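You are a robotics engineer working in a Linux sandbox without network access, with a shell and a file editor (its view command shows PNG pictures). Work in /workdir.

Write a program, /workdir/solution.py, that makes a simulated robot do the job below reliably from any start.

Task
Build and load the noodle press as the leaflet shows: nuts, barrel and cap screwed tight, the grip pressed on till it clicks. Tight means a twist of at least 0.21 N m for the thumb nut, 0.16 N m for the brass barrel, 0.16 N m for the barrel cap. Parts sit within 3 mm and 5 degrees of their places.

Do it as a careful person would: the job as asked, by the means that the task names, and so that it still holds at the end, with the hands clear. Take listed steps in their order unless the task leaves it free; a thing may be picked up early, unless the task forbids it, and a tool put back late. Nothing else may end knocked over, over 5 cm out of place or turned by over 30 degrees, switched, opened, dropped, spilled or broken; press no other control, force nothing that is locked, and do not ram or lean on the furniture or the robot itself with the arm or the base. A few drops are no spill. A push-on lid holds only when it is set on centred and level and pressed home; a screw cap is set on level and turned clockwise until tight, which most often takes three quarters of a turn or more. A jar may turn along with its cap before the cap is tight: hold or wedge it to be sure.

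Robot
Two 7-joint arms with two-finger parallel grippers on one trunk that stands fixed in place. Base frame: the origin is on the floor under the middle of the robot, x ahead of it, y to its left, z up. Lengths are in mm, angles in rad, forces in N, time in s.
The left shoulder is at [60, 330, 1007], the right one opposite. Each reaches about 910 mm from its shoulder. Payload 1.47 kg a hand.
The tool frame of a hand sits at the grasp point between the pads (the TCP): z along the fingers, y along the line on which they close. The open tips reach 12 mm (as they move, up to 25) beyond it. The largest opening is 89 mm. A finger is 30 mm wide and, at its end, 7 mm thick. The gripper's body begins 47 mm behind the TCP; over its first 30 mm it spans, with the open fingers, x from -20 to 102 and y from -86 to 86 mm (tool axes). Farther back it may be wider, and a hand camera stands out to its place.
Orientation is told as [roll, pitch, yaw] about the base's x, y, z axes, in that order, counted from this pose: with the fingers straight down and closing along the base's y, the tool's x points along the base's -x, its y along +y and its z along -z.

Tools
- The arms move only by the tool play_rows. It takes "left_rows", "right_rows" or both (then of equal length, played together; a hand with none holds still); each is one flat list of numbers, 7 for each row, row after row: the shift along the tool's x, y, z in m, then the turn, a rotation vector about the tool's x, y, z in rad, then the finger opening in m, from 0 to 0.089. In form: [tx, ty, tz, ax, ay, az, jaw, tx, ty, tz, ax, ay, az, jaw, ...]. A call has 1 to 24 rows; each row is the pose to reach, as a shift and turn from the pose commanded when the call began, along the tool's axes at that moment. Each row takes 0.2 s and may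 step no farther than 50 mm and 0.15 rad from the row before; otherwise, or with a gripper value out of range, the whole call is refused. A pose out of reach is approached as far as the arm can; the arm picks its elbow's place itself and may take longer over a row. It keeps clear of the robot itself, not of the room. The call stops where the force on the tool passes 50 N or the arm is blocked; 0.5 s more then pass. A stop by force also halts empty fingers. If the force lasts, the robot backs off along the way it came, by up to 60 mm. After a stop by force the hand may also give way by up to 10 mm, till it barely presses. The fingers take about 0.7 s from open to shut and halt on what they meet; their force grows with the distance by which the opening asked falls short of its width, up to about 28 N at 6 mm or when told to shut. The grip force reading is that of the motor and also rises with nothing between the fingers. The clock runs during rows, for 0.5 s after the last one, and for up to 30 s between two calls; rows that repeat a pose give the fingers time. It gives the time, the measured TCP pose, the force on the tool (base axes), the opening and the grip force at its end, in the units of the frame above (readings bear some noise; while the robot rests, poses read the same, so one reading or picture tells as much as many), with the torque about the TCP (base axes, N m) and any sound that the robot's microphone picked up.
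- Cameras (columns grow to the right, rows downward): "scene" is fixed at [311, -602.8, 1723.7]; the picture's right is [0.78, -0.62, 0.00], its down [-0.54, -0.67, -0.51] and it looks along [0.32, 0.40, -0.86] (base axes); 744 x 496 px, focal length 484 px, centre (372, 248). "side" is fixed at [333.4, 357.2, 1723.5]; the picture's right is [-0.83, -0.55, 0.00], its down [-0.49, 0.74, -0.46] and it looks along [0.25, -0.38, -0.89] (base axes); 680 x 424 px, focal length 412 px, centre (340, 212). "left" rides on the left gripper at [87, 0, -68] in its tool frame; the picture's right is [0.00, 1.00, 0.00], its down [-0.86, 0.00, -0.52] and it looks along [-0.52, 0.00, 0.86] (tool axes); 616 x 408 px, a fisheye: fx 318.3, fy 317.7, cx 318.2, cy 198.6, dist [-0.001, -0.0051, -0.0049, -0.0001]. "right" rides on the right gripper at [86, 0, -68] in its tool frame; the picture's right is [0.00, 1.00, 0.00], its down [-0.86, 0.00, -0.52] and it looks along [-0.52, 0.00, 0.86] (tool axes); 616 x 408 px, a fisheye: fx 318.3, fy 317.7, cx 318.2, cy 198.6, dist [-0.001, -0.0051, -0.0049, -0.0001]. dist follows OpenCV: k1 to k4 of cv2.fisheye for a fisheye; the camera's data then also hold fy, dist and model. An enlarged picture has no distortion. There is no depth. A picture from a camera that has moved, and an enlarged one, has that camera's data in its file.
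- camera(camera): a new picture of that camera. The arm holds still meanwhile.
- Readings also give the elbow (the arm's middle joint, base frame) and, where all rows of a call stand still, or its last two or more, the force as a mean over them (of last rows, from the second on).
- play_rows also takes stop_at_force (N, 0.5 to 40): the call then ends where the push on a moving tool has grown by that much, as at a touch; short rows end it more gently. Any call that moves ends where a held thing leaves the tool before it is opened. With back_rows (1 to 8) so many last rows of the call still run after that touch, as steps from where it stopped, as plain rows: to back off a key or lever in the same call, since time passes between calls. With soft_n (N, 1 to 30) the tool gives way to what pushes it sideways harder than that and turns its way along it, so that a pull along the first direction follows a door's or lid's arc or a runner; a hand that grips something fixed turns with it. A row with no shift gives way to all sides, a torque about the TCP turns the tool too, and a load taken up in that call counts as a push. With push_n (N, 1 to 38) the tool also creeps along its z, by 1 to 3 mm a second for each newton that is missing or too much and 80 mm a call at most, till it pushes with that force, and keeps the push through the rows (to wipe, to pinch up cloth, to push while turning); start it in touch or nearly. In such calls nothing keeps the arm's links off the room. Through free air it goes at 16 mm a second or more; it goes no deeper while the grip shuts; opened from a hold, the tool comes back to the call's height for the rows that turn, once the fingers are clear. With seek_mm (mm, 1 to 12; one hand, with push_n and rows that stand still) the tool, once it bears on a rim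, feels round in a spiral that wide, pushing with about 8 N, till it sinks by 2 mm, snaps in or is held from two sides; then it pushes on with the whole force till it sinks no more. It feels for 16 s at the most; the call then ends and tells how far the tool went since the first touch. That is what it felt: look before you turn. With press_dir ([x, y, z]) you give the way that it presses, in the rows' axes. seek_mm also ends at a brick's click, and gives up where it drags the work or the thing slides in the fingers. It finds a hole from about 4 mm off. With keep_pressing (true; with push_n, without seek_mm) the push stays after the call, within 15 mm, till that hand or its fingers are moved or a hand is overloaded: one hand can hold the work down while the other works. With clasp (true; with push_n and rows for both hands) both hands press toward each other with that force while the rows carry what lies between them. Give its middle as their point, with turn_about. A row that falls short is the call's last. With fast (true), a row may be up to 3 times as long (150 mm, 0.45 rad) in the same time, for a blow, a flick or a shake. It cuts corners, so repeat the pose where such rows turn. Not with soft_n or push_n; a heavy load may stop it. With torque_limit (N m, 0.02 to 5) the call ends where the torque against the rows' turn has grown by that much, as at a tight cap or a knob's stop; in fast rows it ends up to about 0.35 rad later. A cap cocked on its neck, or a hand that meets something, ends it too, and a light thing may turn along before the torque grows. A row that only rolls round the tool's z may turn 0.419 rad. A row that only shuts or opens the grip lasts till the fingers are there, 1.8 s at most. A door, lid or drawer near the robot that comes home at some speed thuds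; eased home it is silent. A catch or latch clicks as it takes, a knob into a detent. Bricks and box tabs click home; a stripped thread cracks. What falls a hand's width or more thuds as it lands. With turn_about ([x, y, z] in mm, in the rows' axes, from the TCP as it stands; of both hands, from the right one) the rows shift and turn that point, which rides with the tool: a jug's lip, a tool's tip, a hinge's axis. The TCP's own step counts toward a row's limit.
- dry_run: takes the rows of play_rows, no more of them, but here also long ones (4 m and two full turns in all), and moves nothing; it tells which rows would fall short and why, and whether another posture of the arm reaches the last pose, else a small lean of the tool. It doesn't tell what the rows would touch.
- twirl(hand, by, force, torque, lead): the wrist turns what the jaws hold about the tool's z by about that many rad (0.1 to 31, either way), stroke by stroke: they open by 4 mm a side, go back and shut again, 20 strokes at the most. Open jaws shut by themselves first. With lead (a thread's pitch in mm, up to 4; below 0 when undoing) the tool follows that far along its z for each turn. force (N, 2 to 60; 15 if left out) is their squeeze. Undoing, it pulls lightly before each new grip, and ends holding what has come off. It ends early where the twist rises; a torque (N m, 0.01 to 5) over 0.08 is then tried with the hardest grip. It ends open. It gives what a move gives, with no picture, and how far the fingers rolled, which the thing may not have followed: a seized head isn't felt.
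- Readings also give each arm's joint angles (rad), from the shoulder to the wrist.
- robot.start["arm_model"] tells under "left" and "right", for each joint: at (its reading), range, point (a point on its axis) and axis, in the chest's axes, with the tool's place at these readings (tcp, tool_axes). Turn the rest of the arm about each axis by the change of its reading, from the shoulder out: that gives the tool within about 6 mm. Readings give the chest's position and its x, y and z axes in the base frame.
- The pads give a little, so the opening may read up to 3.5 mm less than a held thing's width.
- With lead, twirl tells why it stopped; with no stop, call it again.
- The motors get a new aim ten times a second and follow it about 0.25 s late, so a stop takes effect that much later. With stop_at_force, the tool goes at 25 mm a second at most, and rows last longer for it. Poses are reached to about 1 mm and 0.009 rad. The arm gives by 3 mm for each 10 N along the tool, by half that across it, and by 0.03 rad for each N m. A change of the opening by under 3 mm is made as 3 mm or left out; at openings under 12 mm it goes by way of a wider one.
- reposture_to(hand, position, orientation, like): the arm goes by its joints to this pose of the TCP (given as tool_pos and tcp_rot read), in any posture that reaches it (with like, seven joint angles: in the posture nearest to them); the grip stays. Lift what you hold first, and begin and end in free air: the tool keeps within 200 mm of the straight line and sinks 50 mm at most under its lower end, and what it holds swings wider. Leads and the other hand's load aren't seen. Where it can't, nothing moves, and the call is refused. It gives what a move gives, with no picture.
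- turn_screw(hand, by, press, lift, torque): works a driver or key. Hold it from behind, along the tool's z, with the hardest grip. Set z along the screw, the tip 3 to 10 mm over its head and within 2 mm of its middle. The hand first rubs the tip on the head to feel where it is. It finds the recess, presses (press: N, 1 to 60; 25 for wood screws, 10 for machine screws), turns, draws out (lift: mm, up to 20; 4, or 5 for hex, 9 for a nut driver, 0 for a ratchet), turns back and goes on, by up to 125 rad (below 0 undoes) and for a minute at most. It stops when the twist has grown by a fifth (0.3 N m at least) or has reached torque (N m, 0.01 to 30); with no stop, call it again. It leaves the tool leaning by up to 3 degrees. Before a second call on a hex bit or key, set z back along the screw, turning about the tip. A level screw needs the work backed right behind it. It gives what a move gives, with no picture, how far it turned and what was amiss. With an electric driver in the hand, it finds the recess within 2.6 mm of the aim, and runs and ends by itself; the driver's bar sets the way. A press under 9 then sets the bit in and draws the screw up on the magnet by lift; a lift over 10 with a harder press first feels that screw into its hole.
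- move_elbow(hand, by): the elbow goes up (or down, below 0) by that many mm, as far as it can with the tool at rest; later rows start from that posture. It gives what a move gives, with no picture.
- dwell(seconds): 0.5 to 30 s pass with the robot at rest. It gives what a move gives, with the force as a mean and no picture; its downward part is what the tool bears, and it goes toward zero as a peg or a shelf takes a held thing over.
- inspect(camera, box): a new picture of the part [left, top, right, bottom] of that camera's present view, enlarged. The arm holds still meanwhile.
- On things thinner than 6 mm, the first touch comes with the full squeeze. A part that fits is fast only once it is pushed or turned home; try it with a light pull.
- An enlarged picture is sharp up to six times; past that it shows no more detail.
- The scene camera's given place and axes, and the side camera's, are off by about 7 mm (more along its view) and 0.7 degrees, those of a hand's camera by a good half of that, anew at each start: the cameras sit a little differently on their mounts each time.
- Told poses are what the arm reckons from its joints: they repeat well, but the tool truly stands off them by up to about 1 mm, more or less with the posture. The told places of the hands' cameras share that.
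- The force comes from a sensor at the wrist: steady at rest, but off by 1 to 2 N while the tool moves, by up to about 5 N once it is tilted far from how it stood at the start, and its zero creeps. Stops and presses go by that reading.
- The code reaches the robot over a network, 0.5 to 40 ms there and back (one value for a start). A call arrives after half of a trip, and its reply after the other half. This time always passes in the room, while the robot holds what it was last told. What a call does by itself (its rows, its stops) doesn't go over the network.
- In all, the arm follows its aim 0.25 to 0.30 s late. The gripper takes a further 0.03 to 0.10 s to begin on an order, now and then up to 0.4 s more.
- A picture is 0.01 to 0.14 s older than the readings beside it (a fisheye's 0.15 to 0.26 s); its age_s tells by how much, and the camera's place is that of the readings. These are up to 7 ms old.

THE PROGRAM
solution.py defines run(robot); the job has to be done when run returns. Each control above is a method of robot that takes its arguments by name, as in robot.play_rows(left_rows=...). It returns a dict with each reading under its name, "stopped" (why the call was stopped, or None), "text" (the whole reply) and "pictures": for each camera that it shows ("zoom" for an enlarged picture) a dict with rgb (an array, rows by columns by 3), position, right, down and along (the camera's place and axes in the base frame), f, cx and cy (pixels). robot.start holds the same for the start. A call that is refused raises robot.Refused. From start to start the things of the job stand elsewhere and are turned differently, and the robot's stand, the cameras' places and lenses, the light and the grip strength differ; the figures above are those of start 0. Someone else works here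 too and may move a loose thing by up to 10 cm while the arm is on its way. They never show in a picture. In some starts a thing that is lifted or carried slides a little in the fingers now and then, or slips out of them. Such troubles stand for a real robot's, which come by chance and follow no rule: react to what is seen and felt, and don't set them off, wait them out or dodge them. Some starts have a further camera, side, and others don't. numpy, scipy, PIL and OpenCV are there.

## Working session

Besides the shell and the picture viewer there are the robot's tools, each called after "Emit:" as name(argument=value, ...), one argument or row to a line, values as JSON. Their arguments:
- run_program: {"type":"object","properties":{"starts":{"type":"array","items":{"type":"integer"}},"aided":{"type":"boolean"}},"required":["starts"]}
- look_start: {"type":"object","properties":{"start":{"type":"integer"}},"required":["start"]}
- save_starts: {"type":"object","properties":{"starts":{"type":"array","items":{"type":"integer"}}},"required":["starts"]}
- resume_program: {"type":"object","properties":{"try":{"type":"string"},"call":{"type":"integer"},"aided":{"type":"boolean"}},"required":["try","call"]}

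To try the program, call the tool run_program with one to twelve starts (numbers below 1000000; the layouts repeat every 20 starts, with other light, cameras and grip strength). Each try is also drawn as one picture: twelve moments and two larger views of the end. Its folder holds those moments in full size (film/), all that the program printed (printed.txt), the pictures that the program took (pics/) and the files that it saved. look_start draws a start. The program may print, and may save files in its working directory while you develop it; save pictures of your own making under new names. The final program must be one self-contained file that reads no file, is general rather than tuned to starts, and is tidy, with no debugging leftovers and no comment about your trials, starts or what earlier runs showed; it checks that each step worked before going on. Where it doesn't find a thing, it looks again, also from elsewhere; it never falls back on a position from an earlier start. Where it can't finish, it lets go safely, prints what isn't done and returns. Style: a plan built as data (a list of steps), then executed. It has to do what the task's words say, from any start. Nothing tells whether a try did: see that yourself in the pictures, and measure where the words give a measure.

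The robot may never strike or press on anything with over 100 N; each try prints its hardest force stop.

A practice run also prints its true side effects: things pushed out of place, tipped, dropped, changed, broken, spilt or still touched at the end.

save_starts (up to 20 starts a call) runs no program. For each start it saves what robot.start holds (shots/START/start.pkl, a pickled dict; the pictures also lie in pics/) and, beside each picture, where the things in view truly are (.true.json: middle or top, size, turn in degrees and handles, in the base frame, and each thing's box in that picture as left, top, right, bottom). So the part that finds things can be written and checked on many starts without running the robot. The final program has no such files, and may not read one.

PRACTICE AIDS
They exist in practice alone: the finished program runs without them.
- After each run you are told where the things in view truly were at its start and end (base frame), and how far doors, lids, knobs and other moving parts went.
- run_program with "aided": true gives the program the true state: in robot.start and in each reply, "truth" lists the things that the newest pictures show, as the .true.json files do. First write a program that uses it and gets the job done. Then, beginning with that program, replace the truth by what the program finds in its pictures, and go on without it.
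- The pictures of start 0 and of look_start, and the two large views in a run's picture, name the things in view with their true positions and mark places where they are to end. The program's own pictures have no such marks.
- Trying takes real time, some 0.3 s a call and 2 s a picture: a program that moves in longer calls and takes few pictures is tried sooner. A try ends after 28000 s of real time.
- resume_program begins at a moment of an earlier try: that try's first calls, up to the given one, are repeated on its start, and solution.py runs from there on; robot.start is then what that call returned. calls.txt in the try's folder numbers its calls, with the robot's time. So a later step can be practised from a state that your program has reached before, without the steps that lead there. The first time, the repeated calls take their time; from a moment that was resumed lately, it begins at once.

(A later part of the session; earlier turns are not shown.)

View /tmp/a.png

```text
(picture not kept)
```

```bash
cd /workdir; ls; wc -l src/*.py dev/*; nproc; free -g; ls runs
```

```text
dev
pics
runs
shots
solution.py
src
start0
   187 src/a_geometry.py
   174 src/b_shapes.py
    75 src/c_table.py
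   251 src/d_arm.py
   143 src/e_fit.py
    83 src/f_find.py
   132 src/g_scene.py
   149 src/h_plan.py
   143 src/i_move.py
   113 src/j_hand.py
   166 src/k_build.py
    24 src/l_run.py
     4 dev/build.sh
    29 dev/cal.py
    28 dev/colstat.py
     8 dev/common.py
    38 dev/dbg.py
    28 dev/det.py
    34 dev/dv.py
    24 dev/e1.py
    29 dev/e2.py
    24 dev/e3.py
    39 dev/e4.py
    20 dev/e5.py
    12 dev/e6.py
    29 dev/e7.py
    15 dev/e8.py
     7 dev/ed.py
    26 dev/fitprof.py
    15 dev/kv.py
    22 dev/layouts.py
    65 dev/lib0.py
    13 dev/mont.py
    21 dev/mos.py
    26 dev/plan.py
    25 dev/prof.py
    18 dev/radial.py
     3 dev/resume.sh
  1678 dev/sol.py
    16 dev/top.py
  3936 total
2
               total        used        free      shared  buff/cache   available
Mem:               3           0           3           0           0           3
Swap:              0           0           0
002_start0
003_start0
004_start0
005_start10
006_start21
006_start24
006_start26
006_start28
006_start29
006_start31
007_start3
008_start40
008_start41
008_start42
008_start43
008_start44
008_start45
008_start46
008_start47
008_start48
008_start49
009_start17
009_start6
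010_start17
010_start4
010_start7
011_start17
012_start17
```

```bash
cd /workdir; cat src/a_geometry.py src/b_shapes.py src/c_table.py
```

```text
"""Builds and loads the noodle press in the order of its leaflet.

Lengths are in mm, angles in rad, forces in N and twists in N m; places are in the base frame.
"""
import itertools
from dataclasses import dataclass, field, replace

import cv2
import numpy as np
from scipy import ndimage
from scipy.optimize import least_squares
from scipy.spatial import cKDTree
from scipy.spatial.transform import Rotation

# ---------------------------------------------------------------- geometry

UP = np.array([0.0, 0.0, 1.0])
THIRD = 2 * np.pi / 3
rad = np.radians


class Trouble(Exception):
    """Something did not work out; the step may be tried again."""


def unit(v):
    return v / (np.linalg.norm(v, axis=-1, keepdims=True) + 1e-12)


def wrap(angle, period=2 * np.pi):
    return (angle + period / 2) % period - period / 2


def turn(vector):
    return Rotation.from_rotvec(vector).as_matrix()


def turn_vector(matrix):
    return Rotation.from_matrix(matrix).as_rotvec()


def level(angle):
    """The horizontal unit vector with this bearing."""
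    return np.array([np.cos(angle), np.sin(angle), 0.0])


def bearing(v):
    return np.arctan2(v[1], v[0])


def flat(v):
    return v * (1.0, 1.0, 0.0)


def span(v):
    """The horizontal length of a vector."""
    return np.hypot(v[..., 0], v[..., 1])


@dataclass(frozen=True, eq=False)
class Pose:
    """A place and a set of axes (the columns of R)."""
    p: np.ndarray
    R: np.ndarray = field(default_factory=lambda: np.eye(3))

    def __matmul__(self, other):
        return Pose(self.p + self.R @ other.p, self.R @ other.R)

    def inverse(self):
        return Pose(-self.R.T @ self.p, self.R.T)

    def outer(self, points):
        return np.asarray(points, float) @ self.R.T + self.p

    def inner(self, points):
        return (points - self.p) @ self.R

    def shifted(self, shift):
        return Pose(self.p + shift, self.R)

    def raised(self, height):
        return self.shifted(UP * height)

    def turned(self, vector, pivot=None):
        pivot = self.p if pivot is None else pivot
        matrix = turn(vector)
        return Pose(pivot + matrix @ (self.p - pivot), matrix @ self.R)


# The ranges of log(red / green), log(green / blue) and log(green / the table's green).
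COLOURS = {
    "table": ((-9, -0.2), (-0.4, 0.2), (-1.4, 9)),
    "red": ((0.55, 9), (-0.25, 0.25), (-9, 9)),
    "brown": ((0.1, 0.62), (-0.08, 0.46), (-9, 0.15)),
    "brass": ((-0.25, 0.7), (0.3, 9), (-9, 9)),
    "dough": ((0.0, 0.45), (0.3, 9), (-0.6, 9)),
    "wood": ((0.0, 0.36), (0.1, 0.5), (-0.55, 9)),
    "white": ((-0.22, 0.15), (-0.15, 0.15), (-0.45, 9)),
    "steel": ((-0.24, 0.2), (-0.2, 0.12), (-0.65, 9)),
    "black": ((-0.33, 0.12), (-0.28, 0.1), (-9, -0.35)),
}


class Picture:
    """A camera picture with its projection."""

    def __init__(self, data):
        self.data = data
        self.rgb = data["rgb"]
        self.size = np.array(self.rgb.shape[1::-1])
        axes = np.column_stack([data["right"], data["down"], data["along"]])
        self.pose = Pose(np.array(data["position"], float), Rotation.from_matrix(axes).as_matrix())
        self.focal = np.array([data["f"], data.get("fy", data["f"])])
        self.centre = np.array([data["cx"], data["cy"]]) - 0.5
        self.tool = None
        self.gap = None
        self._cache = {}

    def remount(self, error):
        """Corrects a hand camera's place by an error given in tool axes."""
        self.pose = self.tool @ error @ self.tool.inverse() @ self.pose

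    def project(self, points):
        local = self.pose.inner(points)
        if self.data.get("model") == "fisheye":
            radius = span(local) + 1e-9
            angle = np.arctan2(radius, local[..., 2])
            scale = angle * np.polyval([*self.data["dist"][::-1], 1], np.minimum(angle, 1.4) ** 2) / radius
        else:
            scale = 1 / np.maximum(local[..., 2], 1e-3)
        return self.centre + self.focal * local[..., :2] * scale[..., None]

    def shows(self, pixels, margin=3):
        return np.all((pixels >= margin) & (pixels <= self.size - 1 - margin), axis=-1)

    def scale(self, point):
        """Pixels to the mm at that point."""
        return self.focal[0] / np.linalg.norm(point - self.pose.p)

    def tones(self, blur):
        """The picture on a scale on which equal contrasts give equal steps."""
        if ("tones", blur) not in self._cache:
            tones = 100 * np.log(self.rgb.astype(np.float32) + 40)
            self._cache["tones", blur] = cv2.GaussianBlur(tones, (0, 0), blur)
        return self._cache["tones", blur]

    def edges(self, blur):
        """For each pixel, its edge strength (0 to 1) times the cosine and sine of twice the edge's angle."""
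        if ("edges", blur) not in self._cache:
            tones = self.tones(blur)
            gain = 2.5 * np.hypot(blur, 1.0) / 8
            gx, gy = cv2.Sobel(tones, -1, 1, 0) * gain, cv2.Sobel(tones, -1, 0, 1) * gain
            doubled = np.dstack([(gx * gx - gy * gy).mean(2), 2 * (gx * gy).mean(2)])
            step = np.sqrt(np.hypot(doubled[..., 0], doubled[..., 1]))[..., None] + 1e-6
            self._cache["edges", blur] = (doubled / (step * (step + 14))).astype(np.float32)
        return self._cache["edges", blur]

    def coloured(self, colour):
        """1 where the picture has this colour, else 0."""
        if "hues" not in self._cache:
            r, g, b = np.moveaxis(np.log(cv2.GaussianBlur(self.rgb.astype(np.float32), (0, 0), 1.0) + 8), -1, 0)
            table = (r - g < -0.25) & (g > 3.8)
            self._cache["hues"] = np.dstack([r - g, g - b, g - np.median(g[table] if table.mean() > 0.03 else g)])
        if colour not in self._cache:
            low, high = np.transpose(COLOURS[colour]).astype(float)
            glare = (self.rgb[..., :2].min(2) > 235) & (colour in ("brass", "steel", "white"))
            self._cache[colour] = ((cv2.inRange(self._cache["hues"], low, high) > 0) | glare).astype(np.float32)
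        return self._cache[colour]


def sample(image, pixels):
    """The image's values at pixel places of any shape (..., 2); zero outside it."""
    places = np.clip(pixels.reshape(-1, 2), -9, 30000).astype(np.float32)
    count = len(places)
    places = np.pad(places, ((0, -count % 256 or 256), (0, 0))).reshape(-1, 256, 2)
    values = cv2.remap(image, places, None, cv2.INTER_LINEAR)
    return values.reshape(-1, *image.shape[2:])[:count].reshape(pixels.shape[:-1] + image.shape[2:])


def exposed_like(sharp, coarse):
    """The sharp picture with the exposure of the coarse one, which also fills in where the sharp one is washed out."""
    sharp, coarse = sharp.astype(np.float32), coarse.astype(np.float32)
    usable = cv2.GaussianBlur((sharp.max(2) < 250).astype(np.float32), (0, 0), 2)[..., None]
    gain = (cv2.blur(coarse * usable, (91, 91)) + 1) / (cv2.blur(sharp * usable, (91, 91)) + 1)
    return np.clip(usable * sharp * gain + (1 - usable) * coarse, 0, 255)


# ---------------------------------------------------------------- shapes of the parts


class Turned:
    """A body of revolution about an upright axis.

    The profile runs anticlockwise through (radius, height); a third number weighs that corner's edge.
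    """

    def __init__(self, colour, profile, at=(0, 0, 0), weight=1.0):
        self.colour, self.at, self.weight = colour, np.array(at, float), weight
        self.corners = np.array([corner[:2] for corner in profile], float)
        self.marks = np.array([corner[2] if len(corner) > 2 else 0.4 for corner in profile])
        self.sides = np.roll(self.corners, -1, axis=0) - self.corners
        self.normals = unit(self.sides[:, ::-1] * (1, -1))

    @staticmethod
    def _spin(radial, angles):
        radial = np.broadcast_to(radial, (len(angles), 2))
        return np.c_[radial[:, 0] * np.cos(angles), radial[:, 0] * np.sin(angles), radial[:, 1]]

    def outline(self, eye, spacing):
        """Points on the edges that face the eye, with their tangents, outward normals and weights."""
        eye, found = eye - self.at, []
        for index, (corner, side, normal) in enumerate(zip(self.corners, self.sides, self.normals)):
            before = self.normals[index - 1]
            if corner[0] > 0:
                count = max(int(2 * np.pi * corner[0] / spacing), 10)
                angles = (np.arange(count) + 0.37 * index) * 2 * np.pi / count
                points = self._spin(corner, angles)
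                faces = [np.sum(self._spin(n, angles) * (eye - points), axis=1) > 0 for n in (before, normal)]
                weights = np.where(faces[0] & faces[1], self.marks[index], 1.0) * (faces[0] | faces[1])
                found.append(np.c_[points + self.at, self._spin((1, 0), angles + np.pi / 2),
                                   self._spin(unit(before + normal), angles),
                                   weights * 2 * np.pi * corner[0] / count])
            if normal[0] > 0.05:
                reach = (corner[0] - normal[1] * (eye[2] - corner[1]) / normal[0]) / (span(eye) + 1e-9)
                count = max(int(np.linalg.norm(side) / spacing), 1)
                shares = (np.arange(count)[:, None] + 0.5) / count
                for sign in (-1, 1) if abs(reach) < 1 else ():
                    angles = np.full(count, bearing(eye) + sign * np.arccos(reach))
                    found.append(np.c_[self._spin(corner + shares * side, angles) + self.at,
                                       self._spin(unit(side), angles), self._spin(normal, angles),
                                       np.full(count, np.linalg.norm(side) / count)])
        return np.vstack(found) * ([1] * 9 + [self.weight])

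    def surface(self, spacing):
        """Points spread evenly over the surface, with their normals."""
        areas = np.linalg.norm(self.sides, axis=1) * 2 * np.pi * (self.corners[:, 0] + self.sides[:, 0] / 2)
        steps = np.arange(0.5, areas.sum() / spacing ** 2)
        places = np.interp(steps * spacing ** 2, np.r_[0, np.cumsum(areas)], np.arange(len(areas) + 1))
        index = np.minimum(places.astype(int), len(areas) - 1)
        profile = self.corners[index] + (places - index)[:, None] * self.sides[index]
        return np.c_[self._spin(profile, steps * 2.4) + self.at, self._spin(self.normals[index], steps * 2.4)]

    def hides(self, points, eye):
        """Which points this body hides from the eye."""
        start, ray = (points - self.at)[:, None], (eye - points)[:, None]
        rise = np.where(abs(self.sides[:, 1]) < 0.01, 0.01, self.sides[:, 1])
        share0, share1 = (start[..., 2] - self.corners[:, 1]) / rise, ray[..., 2] / rise
        radius0, radius1 = self.corners[:, 0] + share0 * self.sides[:, 0], share1 * self.sides[:, 0]
        a = span(ray) ** 2 - radius1 ** 2 + 1e-9
        b = np.sum(start[..., :2] * ray[..., :2], axis=-1) - radius0 * radius1
        root = b * b - a * (span(start) ** 2 - radius0 ** 2)
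        hidden = np.zeros(len(points), bool)
        for sign in (-1, 1):
            way = (-b + sign * np.sqrt(abs(root))) / a
            share = share0 + way * share1
            hidden |= np.any((root > 0) & (way > 0) & (way < 1) & (share >= 0) & (share <= 1), axis=1)
        return hidden


class Block:
    """A box between two corners, turned about the upright."""

    def __init__(self, colour, low, high, yaw=0.0, weight=1.0):
        self.colour, self.weight, self.axes = colour, weight, turn(UP * yaw)
        self.middle, self.half = np.add(low, high) / 2, np.subtract(high, low) / 2

    def outline(self, eye, spacing):
        eye, found = eye @ self.axes - self.middle, []
        for (along, one, two), a, b in itertools.product(((0, 1, 2), (1, 2, 0), (2, 0, 1)), (-1, 1), (-1, 1)):
            faces = int(a * eye[one] > self.half[one]) + int(b * eye[two] > self.half[two])
            count = max(int(2 * self.half[along] / spacing), 1)
            tangent, corner = np.eye(3)[along], a * np.eye(3)[one] + b * np.eye(3)[two]
            points = self.middle + self.half * (corner + np.outer((2 * np.arange(count) + 1) / count - 1, tangent))
            weight = (0.0, 1.0, 0.3)[faces] * self.weight * 2 * self.half[along] / count
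            found.append(np.c_[points @ self.axes.T,
                               np.tile([*self.axes @ tangent, *self.axes @ unit(corner), weight], (count, 1))])
        return np.vstack(found)

    def surface(self, spacing):
        grid = [np.linspace(-1, 1, int(np.ceil(2 * half / spacing)) + 1) for half in self.half]
        grid = np.stack(np.meshgrid(*grid), axis=-1).reshape(-1, 3)
        grid = grid[abs(grid).max(1) == 1]
        return np.c_[(self.middle + grid * self.half) @ self.axes.T, unit(np.trunc(grid)) @ self.axes.T]

    def hides(self, points, eye):
        start, ray = points @ self.axes - self.middle, (eye - points) @ self.axes + 1e-9
        near, far = np.sort([(-self.half - start) / ray, (self.half - start) / ray], axis=0)
        return np.maximum(near.max(1), 0) < np.minimum(far.min(1), 1)


STUD_CIRCLE = 72.0
STUDS = np.array([STUD_CIRCLE * level(k * THIRD) for k in range(3)])
STUD_TIP = [(0, 104), (4, 104, 0.1), (4, 116.3), (2.8, 118), (0, 118)]
PEG_PITCH, RACK_TOP = 50.0, 10.0

SHAPES = {
    "base": [Turned("red", [(0, 0), (90, 0), (92, 2), (92, 12.5), (89.2, 16), (38.9, 16), (38.9, 18), (35.8, 18),
                            (34.8, 16), (0, 16)], weight=0.6)]
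    + [Turned("mirror", [(0, 16), (4, 16, 0), (4, 104, 0), (0, 104)], at, 0.5) for at in STUDS]
    + [Turned("steel", STUD_TIP, at, 3) for at in STUDS],
    "tip": [Turned("steel", STUD_TIP)],
    "cup": [Turned("white", [(0, 0), (31, 0), (40.6, 31), (38.9, 31.2), (29.3, 3, 0.2), (0, 3)])],
    "leg": [Turned("mirror", [(4.5, 0, 0), (9, 0, 0), (9, 74.2, 0), (4.5, 73.5, 0)], weight=0.3),
            Turned("steel", [(4.5, 73.5, 1), (9, 74.2, 1), (8.5, 75), (5.8, 75)])],
    "rack": [Block("wood", (-75, -25, 0), (75, 25, RACK_TOP))],
    "yoke": [Turned("red", [(16.2, 0), (31.8, 0), (32.8, 1), (32.8, 13), (20.5, 13, 0), (20.5, 12.8, 0.2), (16.2, 12.8)]),
             Turned("brass", [(20.5, 13), (23.9, 13, 1), (23.9, 19.3), (23.2, 20), (21.5, 20), (20.5, 19)])]
    + [Turned("red", [(4.6, 0), (12.4, 0), (12.4, 13), (6.3, 13), (4.6, 11.3, 1)], at) for at in STUDS]
    + [Block("red", (30, -8.1, 2.3), (64, 8.1, 11), k * THIRD) for k in range(3)],
    "nut": [Turned("black", [(4.3, 0), (9, 0), (9, 5), (14.9, 5), (14.9, 15), (13.9, 16), (4.3, 16, 1)])],
    "die": [Turned("mirror", [(0, 0), (18.7, 0), (19.9, 1.2), (19.9, 14.9, 0), (0, 14.9)], weight=0.5),
            Turned("steel", [(0, 14.9), (19.9, 14.9, 1), (18.7, 16, 0.6), (0, 16)])],
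    "barrel": [Turned("brass", [(24.3, 0, 0.7), (27.3, 0), (27.8, 0.6), (27.8, 8.1), (28.4, 8.8, 0.1), (28.4, 19.2),
                                (24.3, 20.4), (24.3, 66.9), (23.2, 67.1, 0.1), (23.2, 74.3), (22.5, 75, 0.7),
                                (21.3, 75), (20.3, 74, 0.7), (20.3, 8), (24.3, 7, 0.2)])],
    "dough": [Turned("dough", [(0, 0), (15, 0), (18.5, 4), (18.5, 30.7, 0.2), (14.9, 34.7), (0, 34.7)])],
    "plunger": [Turned("white", [(0, 0), (18, 0), (19.9, 2), (19.9, 15.3, 0.2), (18.9, 16, 0.2), (0, 16)]),
                Turned("mirror", [(0, 16), (5.5, 16, 1), (5.5, 74.7), (4, 75, 0.2), (4, 85.5), (2.9, 87), (0, 87)],
                       weight=2)],
    "cap": [Turned("brass", [(24.5, 0), (28, 0), (28, 10), (28, 14.7), (26.9, 16), (7.7, 16), (6.1, 14.5, 1),
                             (6.1, 10), (24.5, 10)])],
    "grip": [Turned("brown", [(0, 0), (14, 0), (14, 13), (22, 15), (22, 25, 0.1), (14, 31, 0), (0, 31)])],
}


@dataclass(eq=False)
class Thing:
    """A part, and where it is believed to be. Its pose has its origin in the middle of its underside."""
    kind: str
    pose: Pose
    score: float = 0.0

    @property
    def solids(self):
        return SHAPES[self.kind]

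    @property
    def points(self):
        return self.pose.outer(SKINS[self.kind])

    @property
    def middle(self):
        return self.pose.outer(UP * HEIGHT[self.kind] / 2)

    @property
    def axis(self):
        return self.pose.R[:, 2]

    def at(self, pose):
        return replace(self, pose=pose)

    def hides(self, points, eye):
        return np.any([solid.hides(self.pose.inner(points), self.pose.inner(eye)) for solid in self.solids], axis=0)


SKINS = {kind: np.vstack([solid.surface(13 if kind == "base" else 7)[:, :3] for solid in solids])
         for kind, solids in SHAPES.items()}
HEIGHT = {kind: max(solid.surface(1.5)[:, 2].max() for solid in solids) for kind, solids in SHAPES.items()}
RADIUS = {kind: span(skin).max() for kind, skin in SKINS.items()}


# ---------------------------------------------------------------- the table

TABLE_HEIGHT = 740.0
LEAFLET_LEAN = rad(17)


def table_pixels(rgb):
    """Where a picture has the table's blue-green."""
    r, g, b = np.moveaxis(cv2.GaussianBlur(rgb.astype(np.float32), (0, 0), 1.0) + 8, -1, 0)
    return (g > 1.22 * r) & (b > 1.22 * r) & (b < 1.5 * g) & (g > 35)


class Table:
    """The table top and the leaflet on it, from a picture of a fixed camera."""
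    CELL = 5.0

    def __init__(self, picture):
        self.z = TABLE_HEIGHT
        xs, ys = np.meshgrid(np.arange(-500, 1400, self.CELL), np.arange(-1400, 1400, self.CELL), indexing="ij")
        places = np.dstack([xs, ys, np.full(xs.shape, self.z)])
        pixels = picture.project(places)
        seen = ndimage.binary_erosion(picture.shows(pixels), iterations=3)
        top = ndimage.binary_opening(sample(table_pixels(picture.rgb).astype(np.float32), pixels) > 0.5, iterations=2)
        labels, count = ndimage.label(top)
        if not count:
            raise Trouble("the table is not in view")
        top = labels == 1 + np.argmax(np.bincount(labels.ravel())[1:])
        self.outline = cv2.convexHull(places[top][:, :2].astype(np.float32))
        inside = places[top]
        rim = places[seen & top & ~ndimage.binary_erosion(ndimage.binary_fill_holes(top))]
        self.inward, self.front = self._front_edge(inside, rim)
        self.along = np.cross(UP, self.inward)
        self.ends = np.percentile(inside @ self.along, [0.05, 99.95])
        self.leaflet = self._leaflet(rim)

    @staticmethod
    def _front_edge(inside, rim):
        """The straight edge that faces the robot: its normal into the table, and its distance."""
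        best = (-1, None, None)
        for angle in bearing(inside.mean(0)) + rad(np.arange(-50, 50, 0.5)):
            depth = rim @ level(angle)
            front = np.percentile(depth, 2)
            best = max(best, (np.sum(abs(depth - front) < 7), angle, front), key=lambda b: b[0])
        return level(best[1]), best[2]

    def _leaflet(self, rim):
        """The leaflet's foot as a pose: x points into it, y along it."""
        depth = rim @ self.inward - self.front
        rim = rim[(depth > 300) & (depth < 600)]
        best = (0, 0.0, None)
        for angle in bearing(self.inward) + rad(np.arange(-20, 20.1, 1.0)) if len(rim) else ():
            depth = rim @ level(angle)
            near = abs(depth[:, None] - depth) < 6
            line = near[np.argmax(near.sum(1))]
            best = max(best, (line.sum(), angle, rim[line]), key=lambda b: b[0])
        if best[0] * self.CELL < 150:
            return None
        axes = turn(UP * best[1])
        return Pose(axes @ np.percentile(best[2] @ axes, [10, 90], axis=0).mean(0), axes)

    def margin(self, point):
        """How far inside the seen table top a point lies."""
        return cv2.pointPolygonTest(self.outline, (float(point[0]), float(point[1])), True)

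    def place(self, depth, aside):
        """The points of the top at these distances behind the front edge and along it."""
        return np.multiply.outer(self.front + depth, self.inward) + np.multiply.outer(aside, self.along) + UP * self.z

    def leaflet_distance(self, points):
        if self.leaflet is None:
            return np.full(len(points), np.inf)
        x, y, z = self.leaflet.inner(points).T
        return np.max([z * np.sin(LEAFLET_LEAN) - x * np.cos(LEAFLET_LEAN), abs(y) - 250, z - 300], axis=0)
```

```bash
cd /workdir; cat src/d_arm.py src/e_fit.py
```

```text
# ---------------------------------------------------------------- arms

OPEN = 89.0
PALM = 47.0
WRIST_BACK, WRIST_ASIDE = 247.0, 76.0
UPPER_ARM, FOREARM = 297.7, 351.2
STRETCH = 642.0
SWING = rad(150)
FINGERS_DOWN = np.diag([-1.0, 1.0, -1.0])


def fingertip(gap):
    """How far the fingertips stand beyond the TCP at this opening."""
    return np.sqrt(55.0 ** 2 - (gap / 2 - 8.9) ** 2) - 30.0


def hand_axes(heading, tilt=0.0):
    """Tool axes with the camera toward the heading and the fingers tilted from straight down toward it."""
    return turn(UP * heading) @ turn([0, -tilt, 0]) @ np.diag([1.0, -1.0, -1.0])


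def heading_of(R):
    return bearing(R[:, 1]) + np.pi / 2


def tilt_of(R):
    return np.arctan2(R[2, 0], -R[2, 2])


def hand_boxes(gap):
    """The hand as boxes (low corner, high corner) in tool axes; the last two are the camera and its bracket."""
    side, tip = gap / 2, fingertip(gap)
    finger = [((-15.5, side, tip - 39), (15.5, side + 7.5, tip)),
              ((-8, side + 7, tip - 39), (8, side + 14, tip - 8)),
              ((-14, side + 2, tip - 53), (14, side + 17, tip - 39)),
              ((-14, 14, -PALM), (14, side + 34, tip - 53)),
              ((-7, 50, -75), (7, 55 + 0.7 * side, -33 - 0.25 * side))]
    other = [((a[0], -b[1], a[2]), (b[0], -a[1], b[2])) for a, b in finger]
    body = [((-22, -52, -80), (32, 52, -PALM)), ((-38, -51, -150), (38, 51, -80)),
            ((-57, -28, -121), (-32, 28, -78)), ((36, -6, -127), (85, 6, -88)), ((74, -14, -99), (110, 14, -62))]
    return np.array(finger + other + body, float)


def hand_corners(pose, gap):
    return pose.outer(hand_boxes(gap)[:, list(itertools.product((0, 1), repeat=3)), np.arange(3)])


class Link:
    """The line to the robot, with its newest readings."""

    def __init__(self, robot):
        self.robot = robot
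        self.readings = robot.start

    def call(self, name, **arguments):
        try:
            reply = getattr(self.robot, name)(**arguments)
        except self.robot.Refused as refusal:
            raise Trouble(f"{name} was refused: {refusal}") from None
        if "time_s" in reply and "left_tool_pos" in reply:
            self.readings = reply
        trace_call(self, name, arguments, reply)  # DEBUG
        return reply

    def zoom(self, camera, lens, points, aspect=1.0):
        """An enlarged picture of the part of a camera's view that holds the points."""
        pixels = lens.project(points)
        if not lens.shows(pixels).any():
            raise Trouble(f"the place is out of the {camera} camera's view")
        low, high = np.maximum(pixels.min(0), 0), np.minimum(pixels.max(0), lens.size)
        half = np.array([aspect, 1.0]) * max(*((high - low) / (aspect, 1.0)), lens.size[0] / 6 / aspect) / 2
        half = np.minimum(half, lens.size / 2)
        middle = np.clip((low + high) / 2, half, lens.size - half)
        box = [int(round(v)) for v in (*(middle - half), *(middle + half))]
        return Picture(self.call("inspect", camera=camera, box=box)["pictures"]["zoom"])

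    def view(self, camera):
        return Picture(self.call("camera", camera=camera)["pictures"][camera])

    def mosaic(self, camera, points, times=3):
        """A fixed camera's view, enlarged tile by tile wherever it shows some of the points."""
        whole = self.view(camera)
        rgb = cv2.resize(whole.rgb, None, fx=times, fy=times, interpolation=cv2.INTER_CUBIC)
        large = Picture({**whole.data, "rgb": rgb, **{key: whole.data[key] * times for key in ("f", "cx", "cy")}})
        pixels = whole.project(points)
        for cell in np.unique((pixels[whole.shows(pixels)] * times // whole.size).astype(int), axis=0):
            (left, top), (right, bottom) = cell * whole.size // times, -(-(cell + 1) * whole.size // times)
            box = [int(v) for v in (left, top, right, bottom)]
            tile = Picture(self.call("inspect", camera=camera, box=box)["pictures"]["zoom"])
            grid = np.dstack(np.meshgrid(np.arange(left * times, right * times), np.arange(top * times, bottom * times)))
            source = np.clip((grid - large.centre) / large.focal * tile.focal + tile.centre, 0, tile.size - 1)
            coarse = rgb[top * times:bottom * times, left * times:right * times]
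            coarse[:] = exposed_like(sample(tile.rgb, source), coarse)
        return large


class Arm:
    """One arm with its gripper and its camera."""

    def __init__(self, link, side):
        self.link, self.side = link, side
        start = link.robot.start
        model = start["arm_model"][side]
        self.shoulder = np.array(start["chest position"]) + np.array(model["point"][0]) @ np.array(start["chest axes"])
        self.roll_sign = np.sign(model["axis"][6][2])
        self.lens = Picture(start["pictures"][side])
        self.mount = self.pose.inverse() @ self.lens.pose
        self.mount_error = None
        self.jaw = self.gap
        self.held = None
        self.hold = None
        self.parked = False

    def reading(self, name):
        return np.array(self.link.readings[f"{self.side}_{name}"], float)

    @property
    def pose(self):
        axes = Rotation.from_euler("xyz", self.reading("tcp_rot")).as_matrix() @ FINGERS_DOWN
        return Pose(self.reading("tool_pos"), axes)

    @property
    def gap(self):
        return float(self.reading("finger_gap"))

    @property
    def force(self):
        return self.reading("ft_force")

    def twist(self, point):
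        """The torque on the tool about the vertical through a point."""
        return self.reading("torque")[2] + np.cross(self.pose.p - point, self.force)[2] / 1000

    def azimuth(self, point):
        return bearing(point - self.shoulder)

    def wrist(self, pose):
        along = pose.R[:, 2]
        back = pose.p - WRIST_BACK * along
        outward = flat(back - self.shoulder)
        return back - WRIST_ASIDE * unit(outward - (outward @ along) * along)

    def elbow(self, pose):
        line = self.wrist(pose) - self.shoulder
        length = np.linalg.norm(line)
        line = line / length
        along = (length ** 2 + UPPER_ARM ** 2 - FOREARM ** 2) / (2 * length)
        return self.shoulder + along * line + np.sqrt(max(UPPER_ARM ** 2 - along ** 2, 0)) * unit(UP - line[2] * line)

    def contorted(self):
        """Whether the arm has drifted far from its plain posture, with the elbow on top."""
        joints = self.reading("joint angles")
        return np.linalg.norm(self.reading("elbow") - self.elbow(self.pose)) > 170 or max(abs(joints[[0, 2, 4]])) > 2.0

    def slack(self, pose):
        """How much farther the arm could stretch at this pose."""
        return STRETCH - np.linalg.norm(self.wrist(pose) - self.shoulder)

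    def swing(self, pose):
        """The hand's heading, counted from the way the arm points."""
        return wrap(heading_of(pose.R) - self.azimuth(pose.p - WRIST_BACK * pose.R[:, 2]))

    def reaches(self, pose):
        swing = SWING if abs(tilt_of(pose.R)) < rad(12) else rad(85)
        return self.slack(pose) > 0 and span(self.wrist(pose) - self.shoulder) > 190 and abs(self.swing(pose)) < swing

    def polar(self, pose, present=False):
        """A pose as azimuth, radius, height, heading counted from the azimuth, and tilt."""
        azimuth = self.azimuth(pose.p)
        near = self.roll_sign * self.reading("joint angles")[6] if present else self.swing(pose)
        heading = near + wrap(heading_of(pose.R) - azimuth - near)
        return np.array([azimuth, span(pose.p - self.shoulder), pose.p[2], heading, tilt_of(pose.R)])

    def from_polar(self, polar):
        """The inverse of polar(), drawn in toward the shoulder as far as the reach demands."""
        azimuth, radius, height, heading, tilt = polar
        pose = Pose(flat(self.shoulder) + radius * level(azimuth) + UP * height, hand_axes(azimuth + heading, tilt))
        for _ in range(3):
            pose = pose.shifted(min(self.slack(pose) + 2, 0) * level(azimuth))
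        return pose

    def play(self, poses, jaw=None, **options):
        """Plays tool poses as rows; gives the reply of the last call."""
        self.jaw = self.jaw if jaw is None else float(np.clip(jaw, 0, OPEN))
        self.parked = False
        for first in range(0, len(poses), 24):
            chunk, origin, rows = poses[first:first + 24], self.pose.inverse(), []
            for pose in chunk:
                step = origin @ pose
                rows += [*(step.p / 1000), *turn_vector(step.R), self.jaw / 1000]
            reply = self.link.call("play_rows", **{f"{self.side}_rows": [round(float(v), 7) for v in rows]}, **options)
            if reply["stopped"]:
                break
        return reply

    def follow(self, way, speed=200.0, jaw=None, still=0, **options):
        """Moves along the poses of a way, easing in and out, and then stands still for some rows."""
        way, sweep_of_row = [self.pose, *way], 0.35 if options.get("fast") else 0.14
        cost = [max(np.linalg.norm(b.p - a.p) / (0.2 * speed), np.linalg.norm(turn_vector(a.R.T @ b.R)) / sweep_of_row, 1e-6)
                for a, b in zip(way, way[1:])]
        marks = np.r_[0, np.cumsum(cost)]
        ramp = [0.25, 0.6] if speed > 60 else []
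        steps = ramp + [1.0] * max(int(np.ceil(marks[-1] - 2 * sum(ramp))), 0 if ramp else 1) + ramp[::-1]
        poses = []
        for at in np.interp(np.cumsum(steps) / sum(steps) * marks[-1], marks, np.arange(len(way))):
            index = min(int(at), len(way) - 2)
            a, b, share = way[index], way[index + 1], at - index
            poses.append(Pose(a.p + share * (b.p - a.p), a.R @ turn(share * turn_vector(a.R.T @ b.R))))
        return self.play(poses + poses[-1:] * still, jaw, **options)

    def go(self, *way, speed=200.0, jaw=None, **options):
        """Moves through free air and makes sure that the hand got there."""
        reply = self.follow(way, speed, jaw, still=2, **options)
        miss = way[-1].inverse() @ self.pose
        if reply["stopped"] or np.linalg.norm(miss.p) > 10 or np.linalg.norm(turn_vector(miss.R)) > 0.05:
            raise Trouble(f"the {self.side} arm did not arrive: {reply['stopped'] or 'it fell short'}")

    def go_exactly(self, pose, speed=100.0):
        """Comes down to a pose in a long move and short ones that take out its miss."""
        self.go(pose.raised(4), speed=speed)
        self.go(pose.raised(2), speed=25)
        if span(self.pose.p - pose.p) > 0.3:
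            self.go(pose, speed=25)

    def rest(self, rows=2, jaw=None):
        return self.play([self.pose] * rows, jaw)

    def camera_at(self, pose):
        """The hand camera's projection with the tool at this pose."""
        self.lens.pose = pose @ (self.mount_error or Pose(np.zeros(3))) @ self.mount
        return self.lens

    def look(self, points=None, margin=0.0):
        """A picture from the hand camera; with points, an enlarged one of them and a margin round them."""
        tool = self.pose
        if points is None:
            picture = self.link.view(self.side)
        else:
            lens = self.camera_at(tool)
            spread = margin * np.vstack([lens.pose.R.T[:2], -lens.pose.R.T[:2]])
            picture = self.link.zoom(self.side, lens, np.reshape(points[:, None] + spread, (-1, 3)))
        picture.tool, picture.gap = Pose(picture.pose.p - tool.R @ self.mount.p, tool.R), self.gap
        if self.mount_error:
            picture.remount(self.mount_error)
        return picture

    def carried(self, pose=None):
        """What the hand holds, as a list, with the tool where it is or at another pose."""
        return [self.held.at((pose or self.pose) @ self.hold)] if self.held else []


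# ---------------------------------------------------------------- fitting shapes to pictures

SLIDE_X, SLIDE_Y, SLIDE_Z, TURN_X, TURN_Y, TURN_Z = np.eye(6)


def in_sight(picture, points, things):
    """Which points the picture shows, unhidden by the things or by the hand that took it."""
    eye = picture.pose.p
    seen = picture.shows(picture.project(points))
    for thing in things:
        seen[seen] &= ~thing.hides(points[seen], eye)
    if picture.tool is not None:
        for low, high in hand_boxes(picture.gap)[[0, 1, 2, 5, 6, 7, 10]]:
            seen[seen] &= ~Block("", low - 1, high + 1).hides(picture.tool.inner(points[seen]), picture.tool.inner(eye))
    return seen


class Outline:
    """The edges that some things should show in a picture."""

    def __init__(self, picture, things, others=(), count=400):
        def trace(spacing):
            rows = []
            for thing in things:
                part = np.vstack([solid.outline(thing.pose.inner(picture.pose.p), spacing) for solid in thing.solids])
                rows.append(np.c_[thing.pose.outer(part[:, :3]), part[:, 3:6] @ thing.pose.R.T,
                                  part[:, 6:9] @ thing.pose.R.T, part[:, 9]])
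            rows = np.vstack(rows)
            return rows[rows[:, 9] > 0]

        def shown(rows):
            return in_sight(picture, rows[:, :3] + 0.3 * rows[:, 6:9], [*things, *others])

        self.picture = picture
        rows = trace(max(6.0 * shown(trace(6.0)).sum() / count, 0.5))
        rows = rows[shown(rows)]
        self.points, self.tangents, self.weights = rows[:, :3], rows[:, 3:6], rows[:, 9]
        self.length = self.weights.sum()
        self.weights = self.weights / max(self.length, 1e-9)
        self.pixels = picture.project(self.points)
        self.along = unit(picture.project(self.points + 0.1 * self.tangents) - self.pixels)
        self.across = self.along[:, ::-1] * (1, -1)

    def flow(self, motions, pivot):
        """How far each pixel moves for one unit of each motion (a shift and a turn about the pivot)."""
        moves = [motion[:3] + np.cross(motion[3:], self.points - pivot) for motion in motions]
        return np.array([self.picture.project(self.points + 1e-3 * move) - self.pixels for move in moves]) * 1e3

    def agreement(self, pixels, blur):
        """How well the picture's edges run along the outline laid at these pixels, from about 0 to 1."""
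        nx, ny = self.across.T
        return np.einsum("...nk,nk->...", sample(self.picture.edges(blur), pixels),
                         np.c_[nx * nx - ny * ny, 2 * nx * ny] * self.weights[:, None])

    def nearest_edges(self, within):
        """For each point, how many pixels across the outline the likeliest edge lies, and how clear it is."""
        offsets = np.arange(-2.5 * within - 1, 2.5 * within + 1.01, 0.5)
        line = self.pixels[:, None] + offsets[:, None] * self.across[:, None]
        tones = sum(sample(self.picture.tones(0.9), line + k * self.along[:, None]) for k in (-2, 0, 2)) / 3
        steps = 3.0 * np.sqrt(np.mean((tones[:, 2:] - tones[:, :-2]) ** 2, axis=2))
        before, here, after, offsets = steps[:, :-2], steps[:, 1:-1], steps[:, 2:], offsets[2:-2]
        clear = here ** 2 / (here ** 2 + 10 ** 2) * ((here > before) & (here >= after))
        best = np.arange(len(here)), np.argmax(clear * np.sqrt(here) * np.exp(-0.5 * (offsets / within) ** 2), axis=1)
        fine = 0.25 * (after - before)[best] / np.maximum((2 * here - before - after)[best], 1e-6)
        return offsets[best[1]] + np.clip(fine, -0.25, 0.25), clear[best]


def moved(things, motion, pivot):
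    return [thing.at(thing.pose.turned(motion[3:], pivot).shifted(motion[:3])) for thing in things]


def sweep(picture, things, motions, ranges, others=(), steps=12):
    """Moves the things together, within a range for each motion, to where their edges agree best."""
    pivot = things[0].middle
    for _ in range(4):
        outline = Outline(picture, things, others, 250)
        if len(outline.points) < 20:
            break
        flow = outline.flow(motions, pivot)
        speeds = np.sqrt(np.mean(np.sum(flow ** 2, axis=2), axis=1))
        blur = float(np.clip(np.ceil(max(np.multiply(ranges, speeds)) / steps), 1, 12))
        axes = [np.linspace(-r, r, 2 * min(int(np.ceil(r * s / blur)), 2 * steps) + 1) for r, s in zip(ranges, speeds)]
        grid = np.stack(np.meshgrid(*axes), axis=-1).reshape(-1, len(motions))
        scores = np.concatenate([outline.agreement(outline.pixels + np.tensordot(part, flow, 1), blur)
                                 for part in np.array_split(grid, len(grid) // 3000 + 1)])
        motion = grid[np.argmax(scores)] @ np.array(motions)
        things, pivot, ranges = moved(things, motion, pivot), pivot + motion[:3], 3 * blur / speeds
        if blur < 2:
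            break
    return things


def snap(picture, things, motions, others=(), doubts=None):
    """Draws the things onto the nearest edges; gives them and the share of their outline that was found.

    doubts tell how far each motion is expected to go; without them the motions are free.
    """
    pivot, gone = things[0].middle, np.zeros(len(motions))
    stiffness = np.diag(1e-3 / np.square(doubts if doubts is not None else np.full(len(motions), 30.0)))
    found = 0.0
    for within in (3.0, 2.0, 1.5, 1.0):
        outline = Outline(picture, things, others, 500)
        if len(outline.points) < 20:
            return things, 0.0
        offsets, clear = outline.nearest_edges(within)
        slopes = np.einsum("mnk,nk->nm", outline.flow(motions, pivot), outline.across)
        step = np.zeros(len(motions))
        for _ in range(6):
            weights = outline.weights * clear / (1 + ((offsets - slopes @ step) / (0.6 * within)) ** 2) ** 2
            step = np.linalg.solve(slopes.T * weights @ slopes + stiffness, slopes.T @ (weights * offsets) - stiffness @ gone)
        found = outline.weights @ (clear * (abs(offsets - slopes @ step) < max(1.2, 0.3 * picture.scale(pivot))))
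        motion = step @ np.array(motions)
        things, pivot, gone = moved(things, motion, pivot), pivot + motion[:3], gone + step
    return things, found


def mount_error(pictures, sightings):
    """How a hand camera sits off its told place, from pictures of one thing and its fitted pose in each.

    Gives that error in tool axes, the thing where it truly is, and the mean miss that is left, in mm.
    """
    marks = []
    for picture, thing in zip(pictures, sightings):
        outline = Outline(picture, [thing], count=300)
        offsets, clear = outline.nearest_edges(1.0)
        weights = np.sqrt(outline.weights * clear * (abs(offsets) < 1.5)) / picture.scale(thing.middle)
        marks.append((thing.pose.inner(outline.points), outline.pixels + offsets[:, None] * outline.across,
                      outline.across * weights[:, None]))

    def unpack(x):
        return Pose(x[:3], turn(x[3:6] / 100)), sightings[0].pose.turned(UP * x[9] / 100).shifted(x[6:9])

    def misses(x):
        error, pose = unpack(x)
        rows = [np.sum((picture.project((picture.tool @ error.inverse() @ picture.tool.inverse() @ pose).outer(points))
                        - pixels) * across, axis=1) for picture, (points, pixels, across) in zip(pictures, marks)]
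        return np.concatenate([*rows, x[:3] / 15, x[3:6] / 3.5, [(pose.p[2] - TABLE_HEIGHT) / 4, x[9] / 100]])

    fit = least_squares(misses, np.zeros(10))
    error, pose = unpack(fit.x)
    return error, sightings[0].at(pose), np.sqrt(2 * fit.cost / len(pictures))
```

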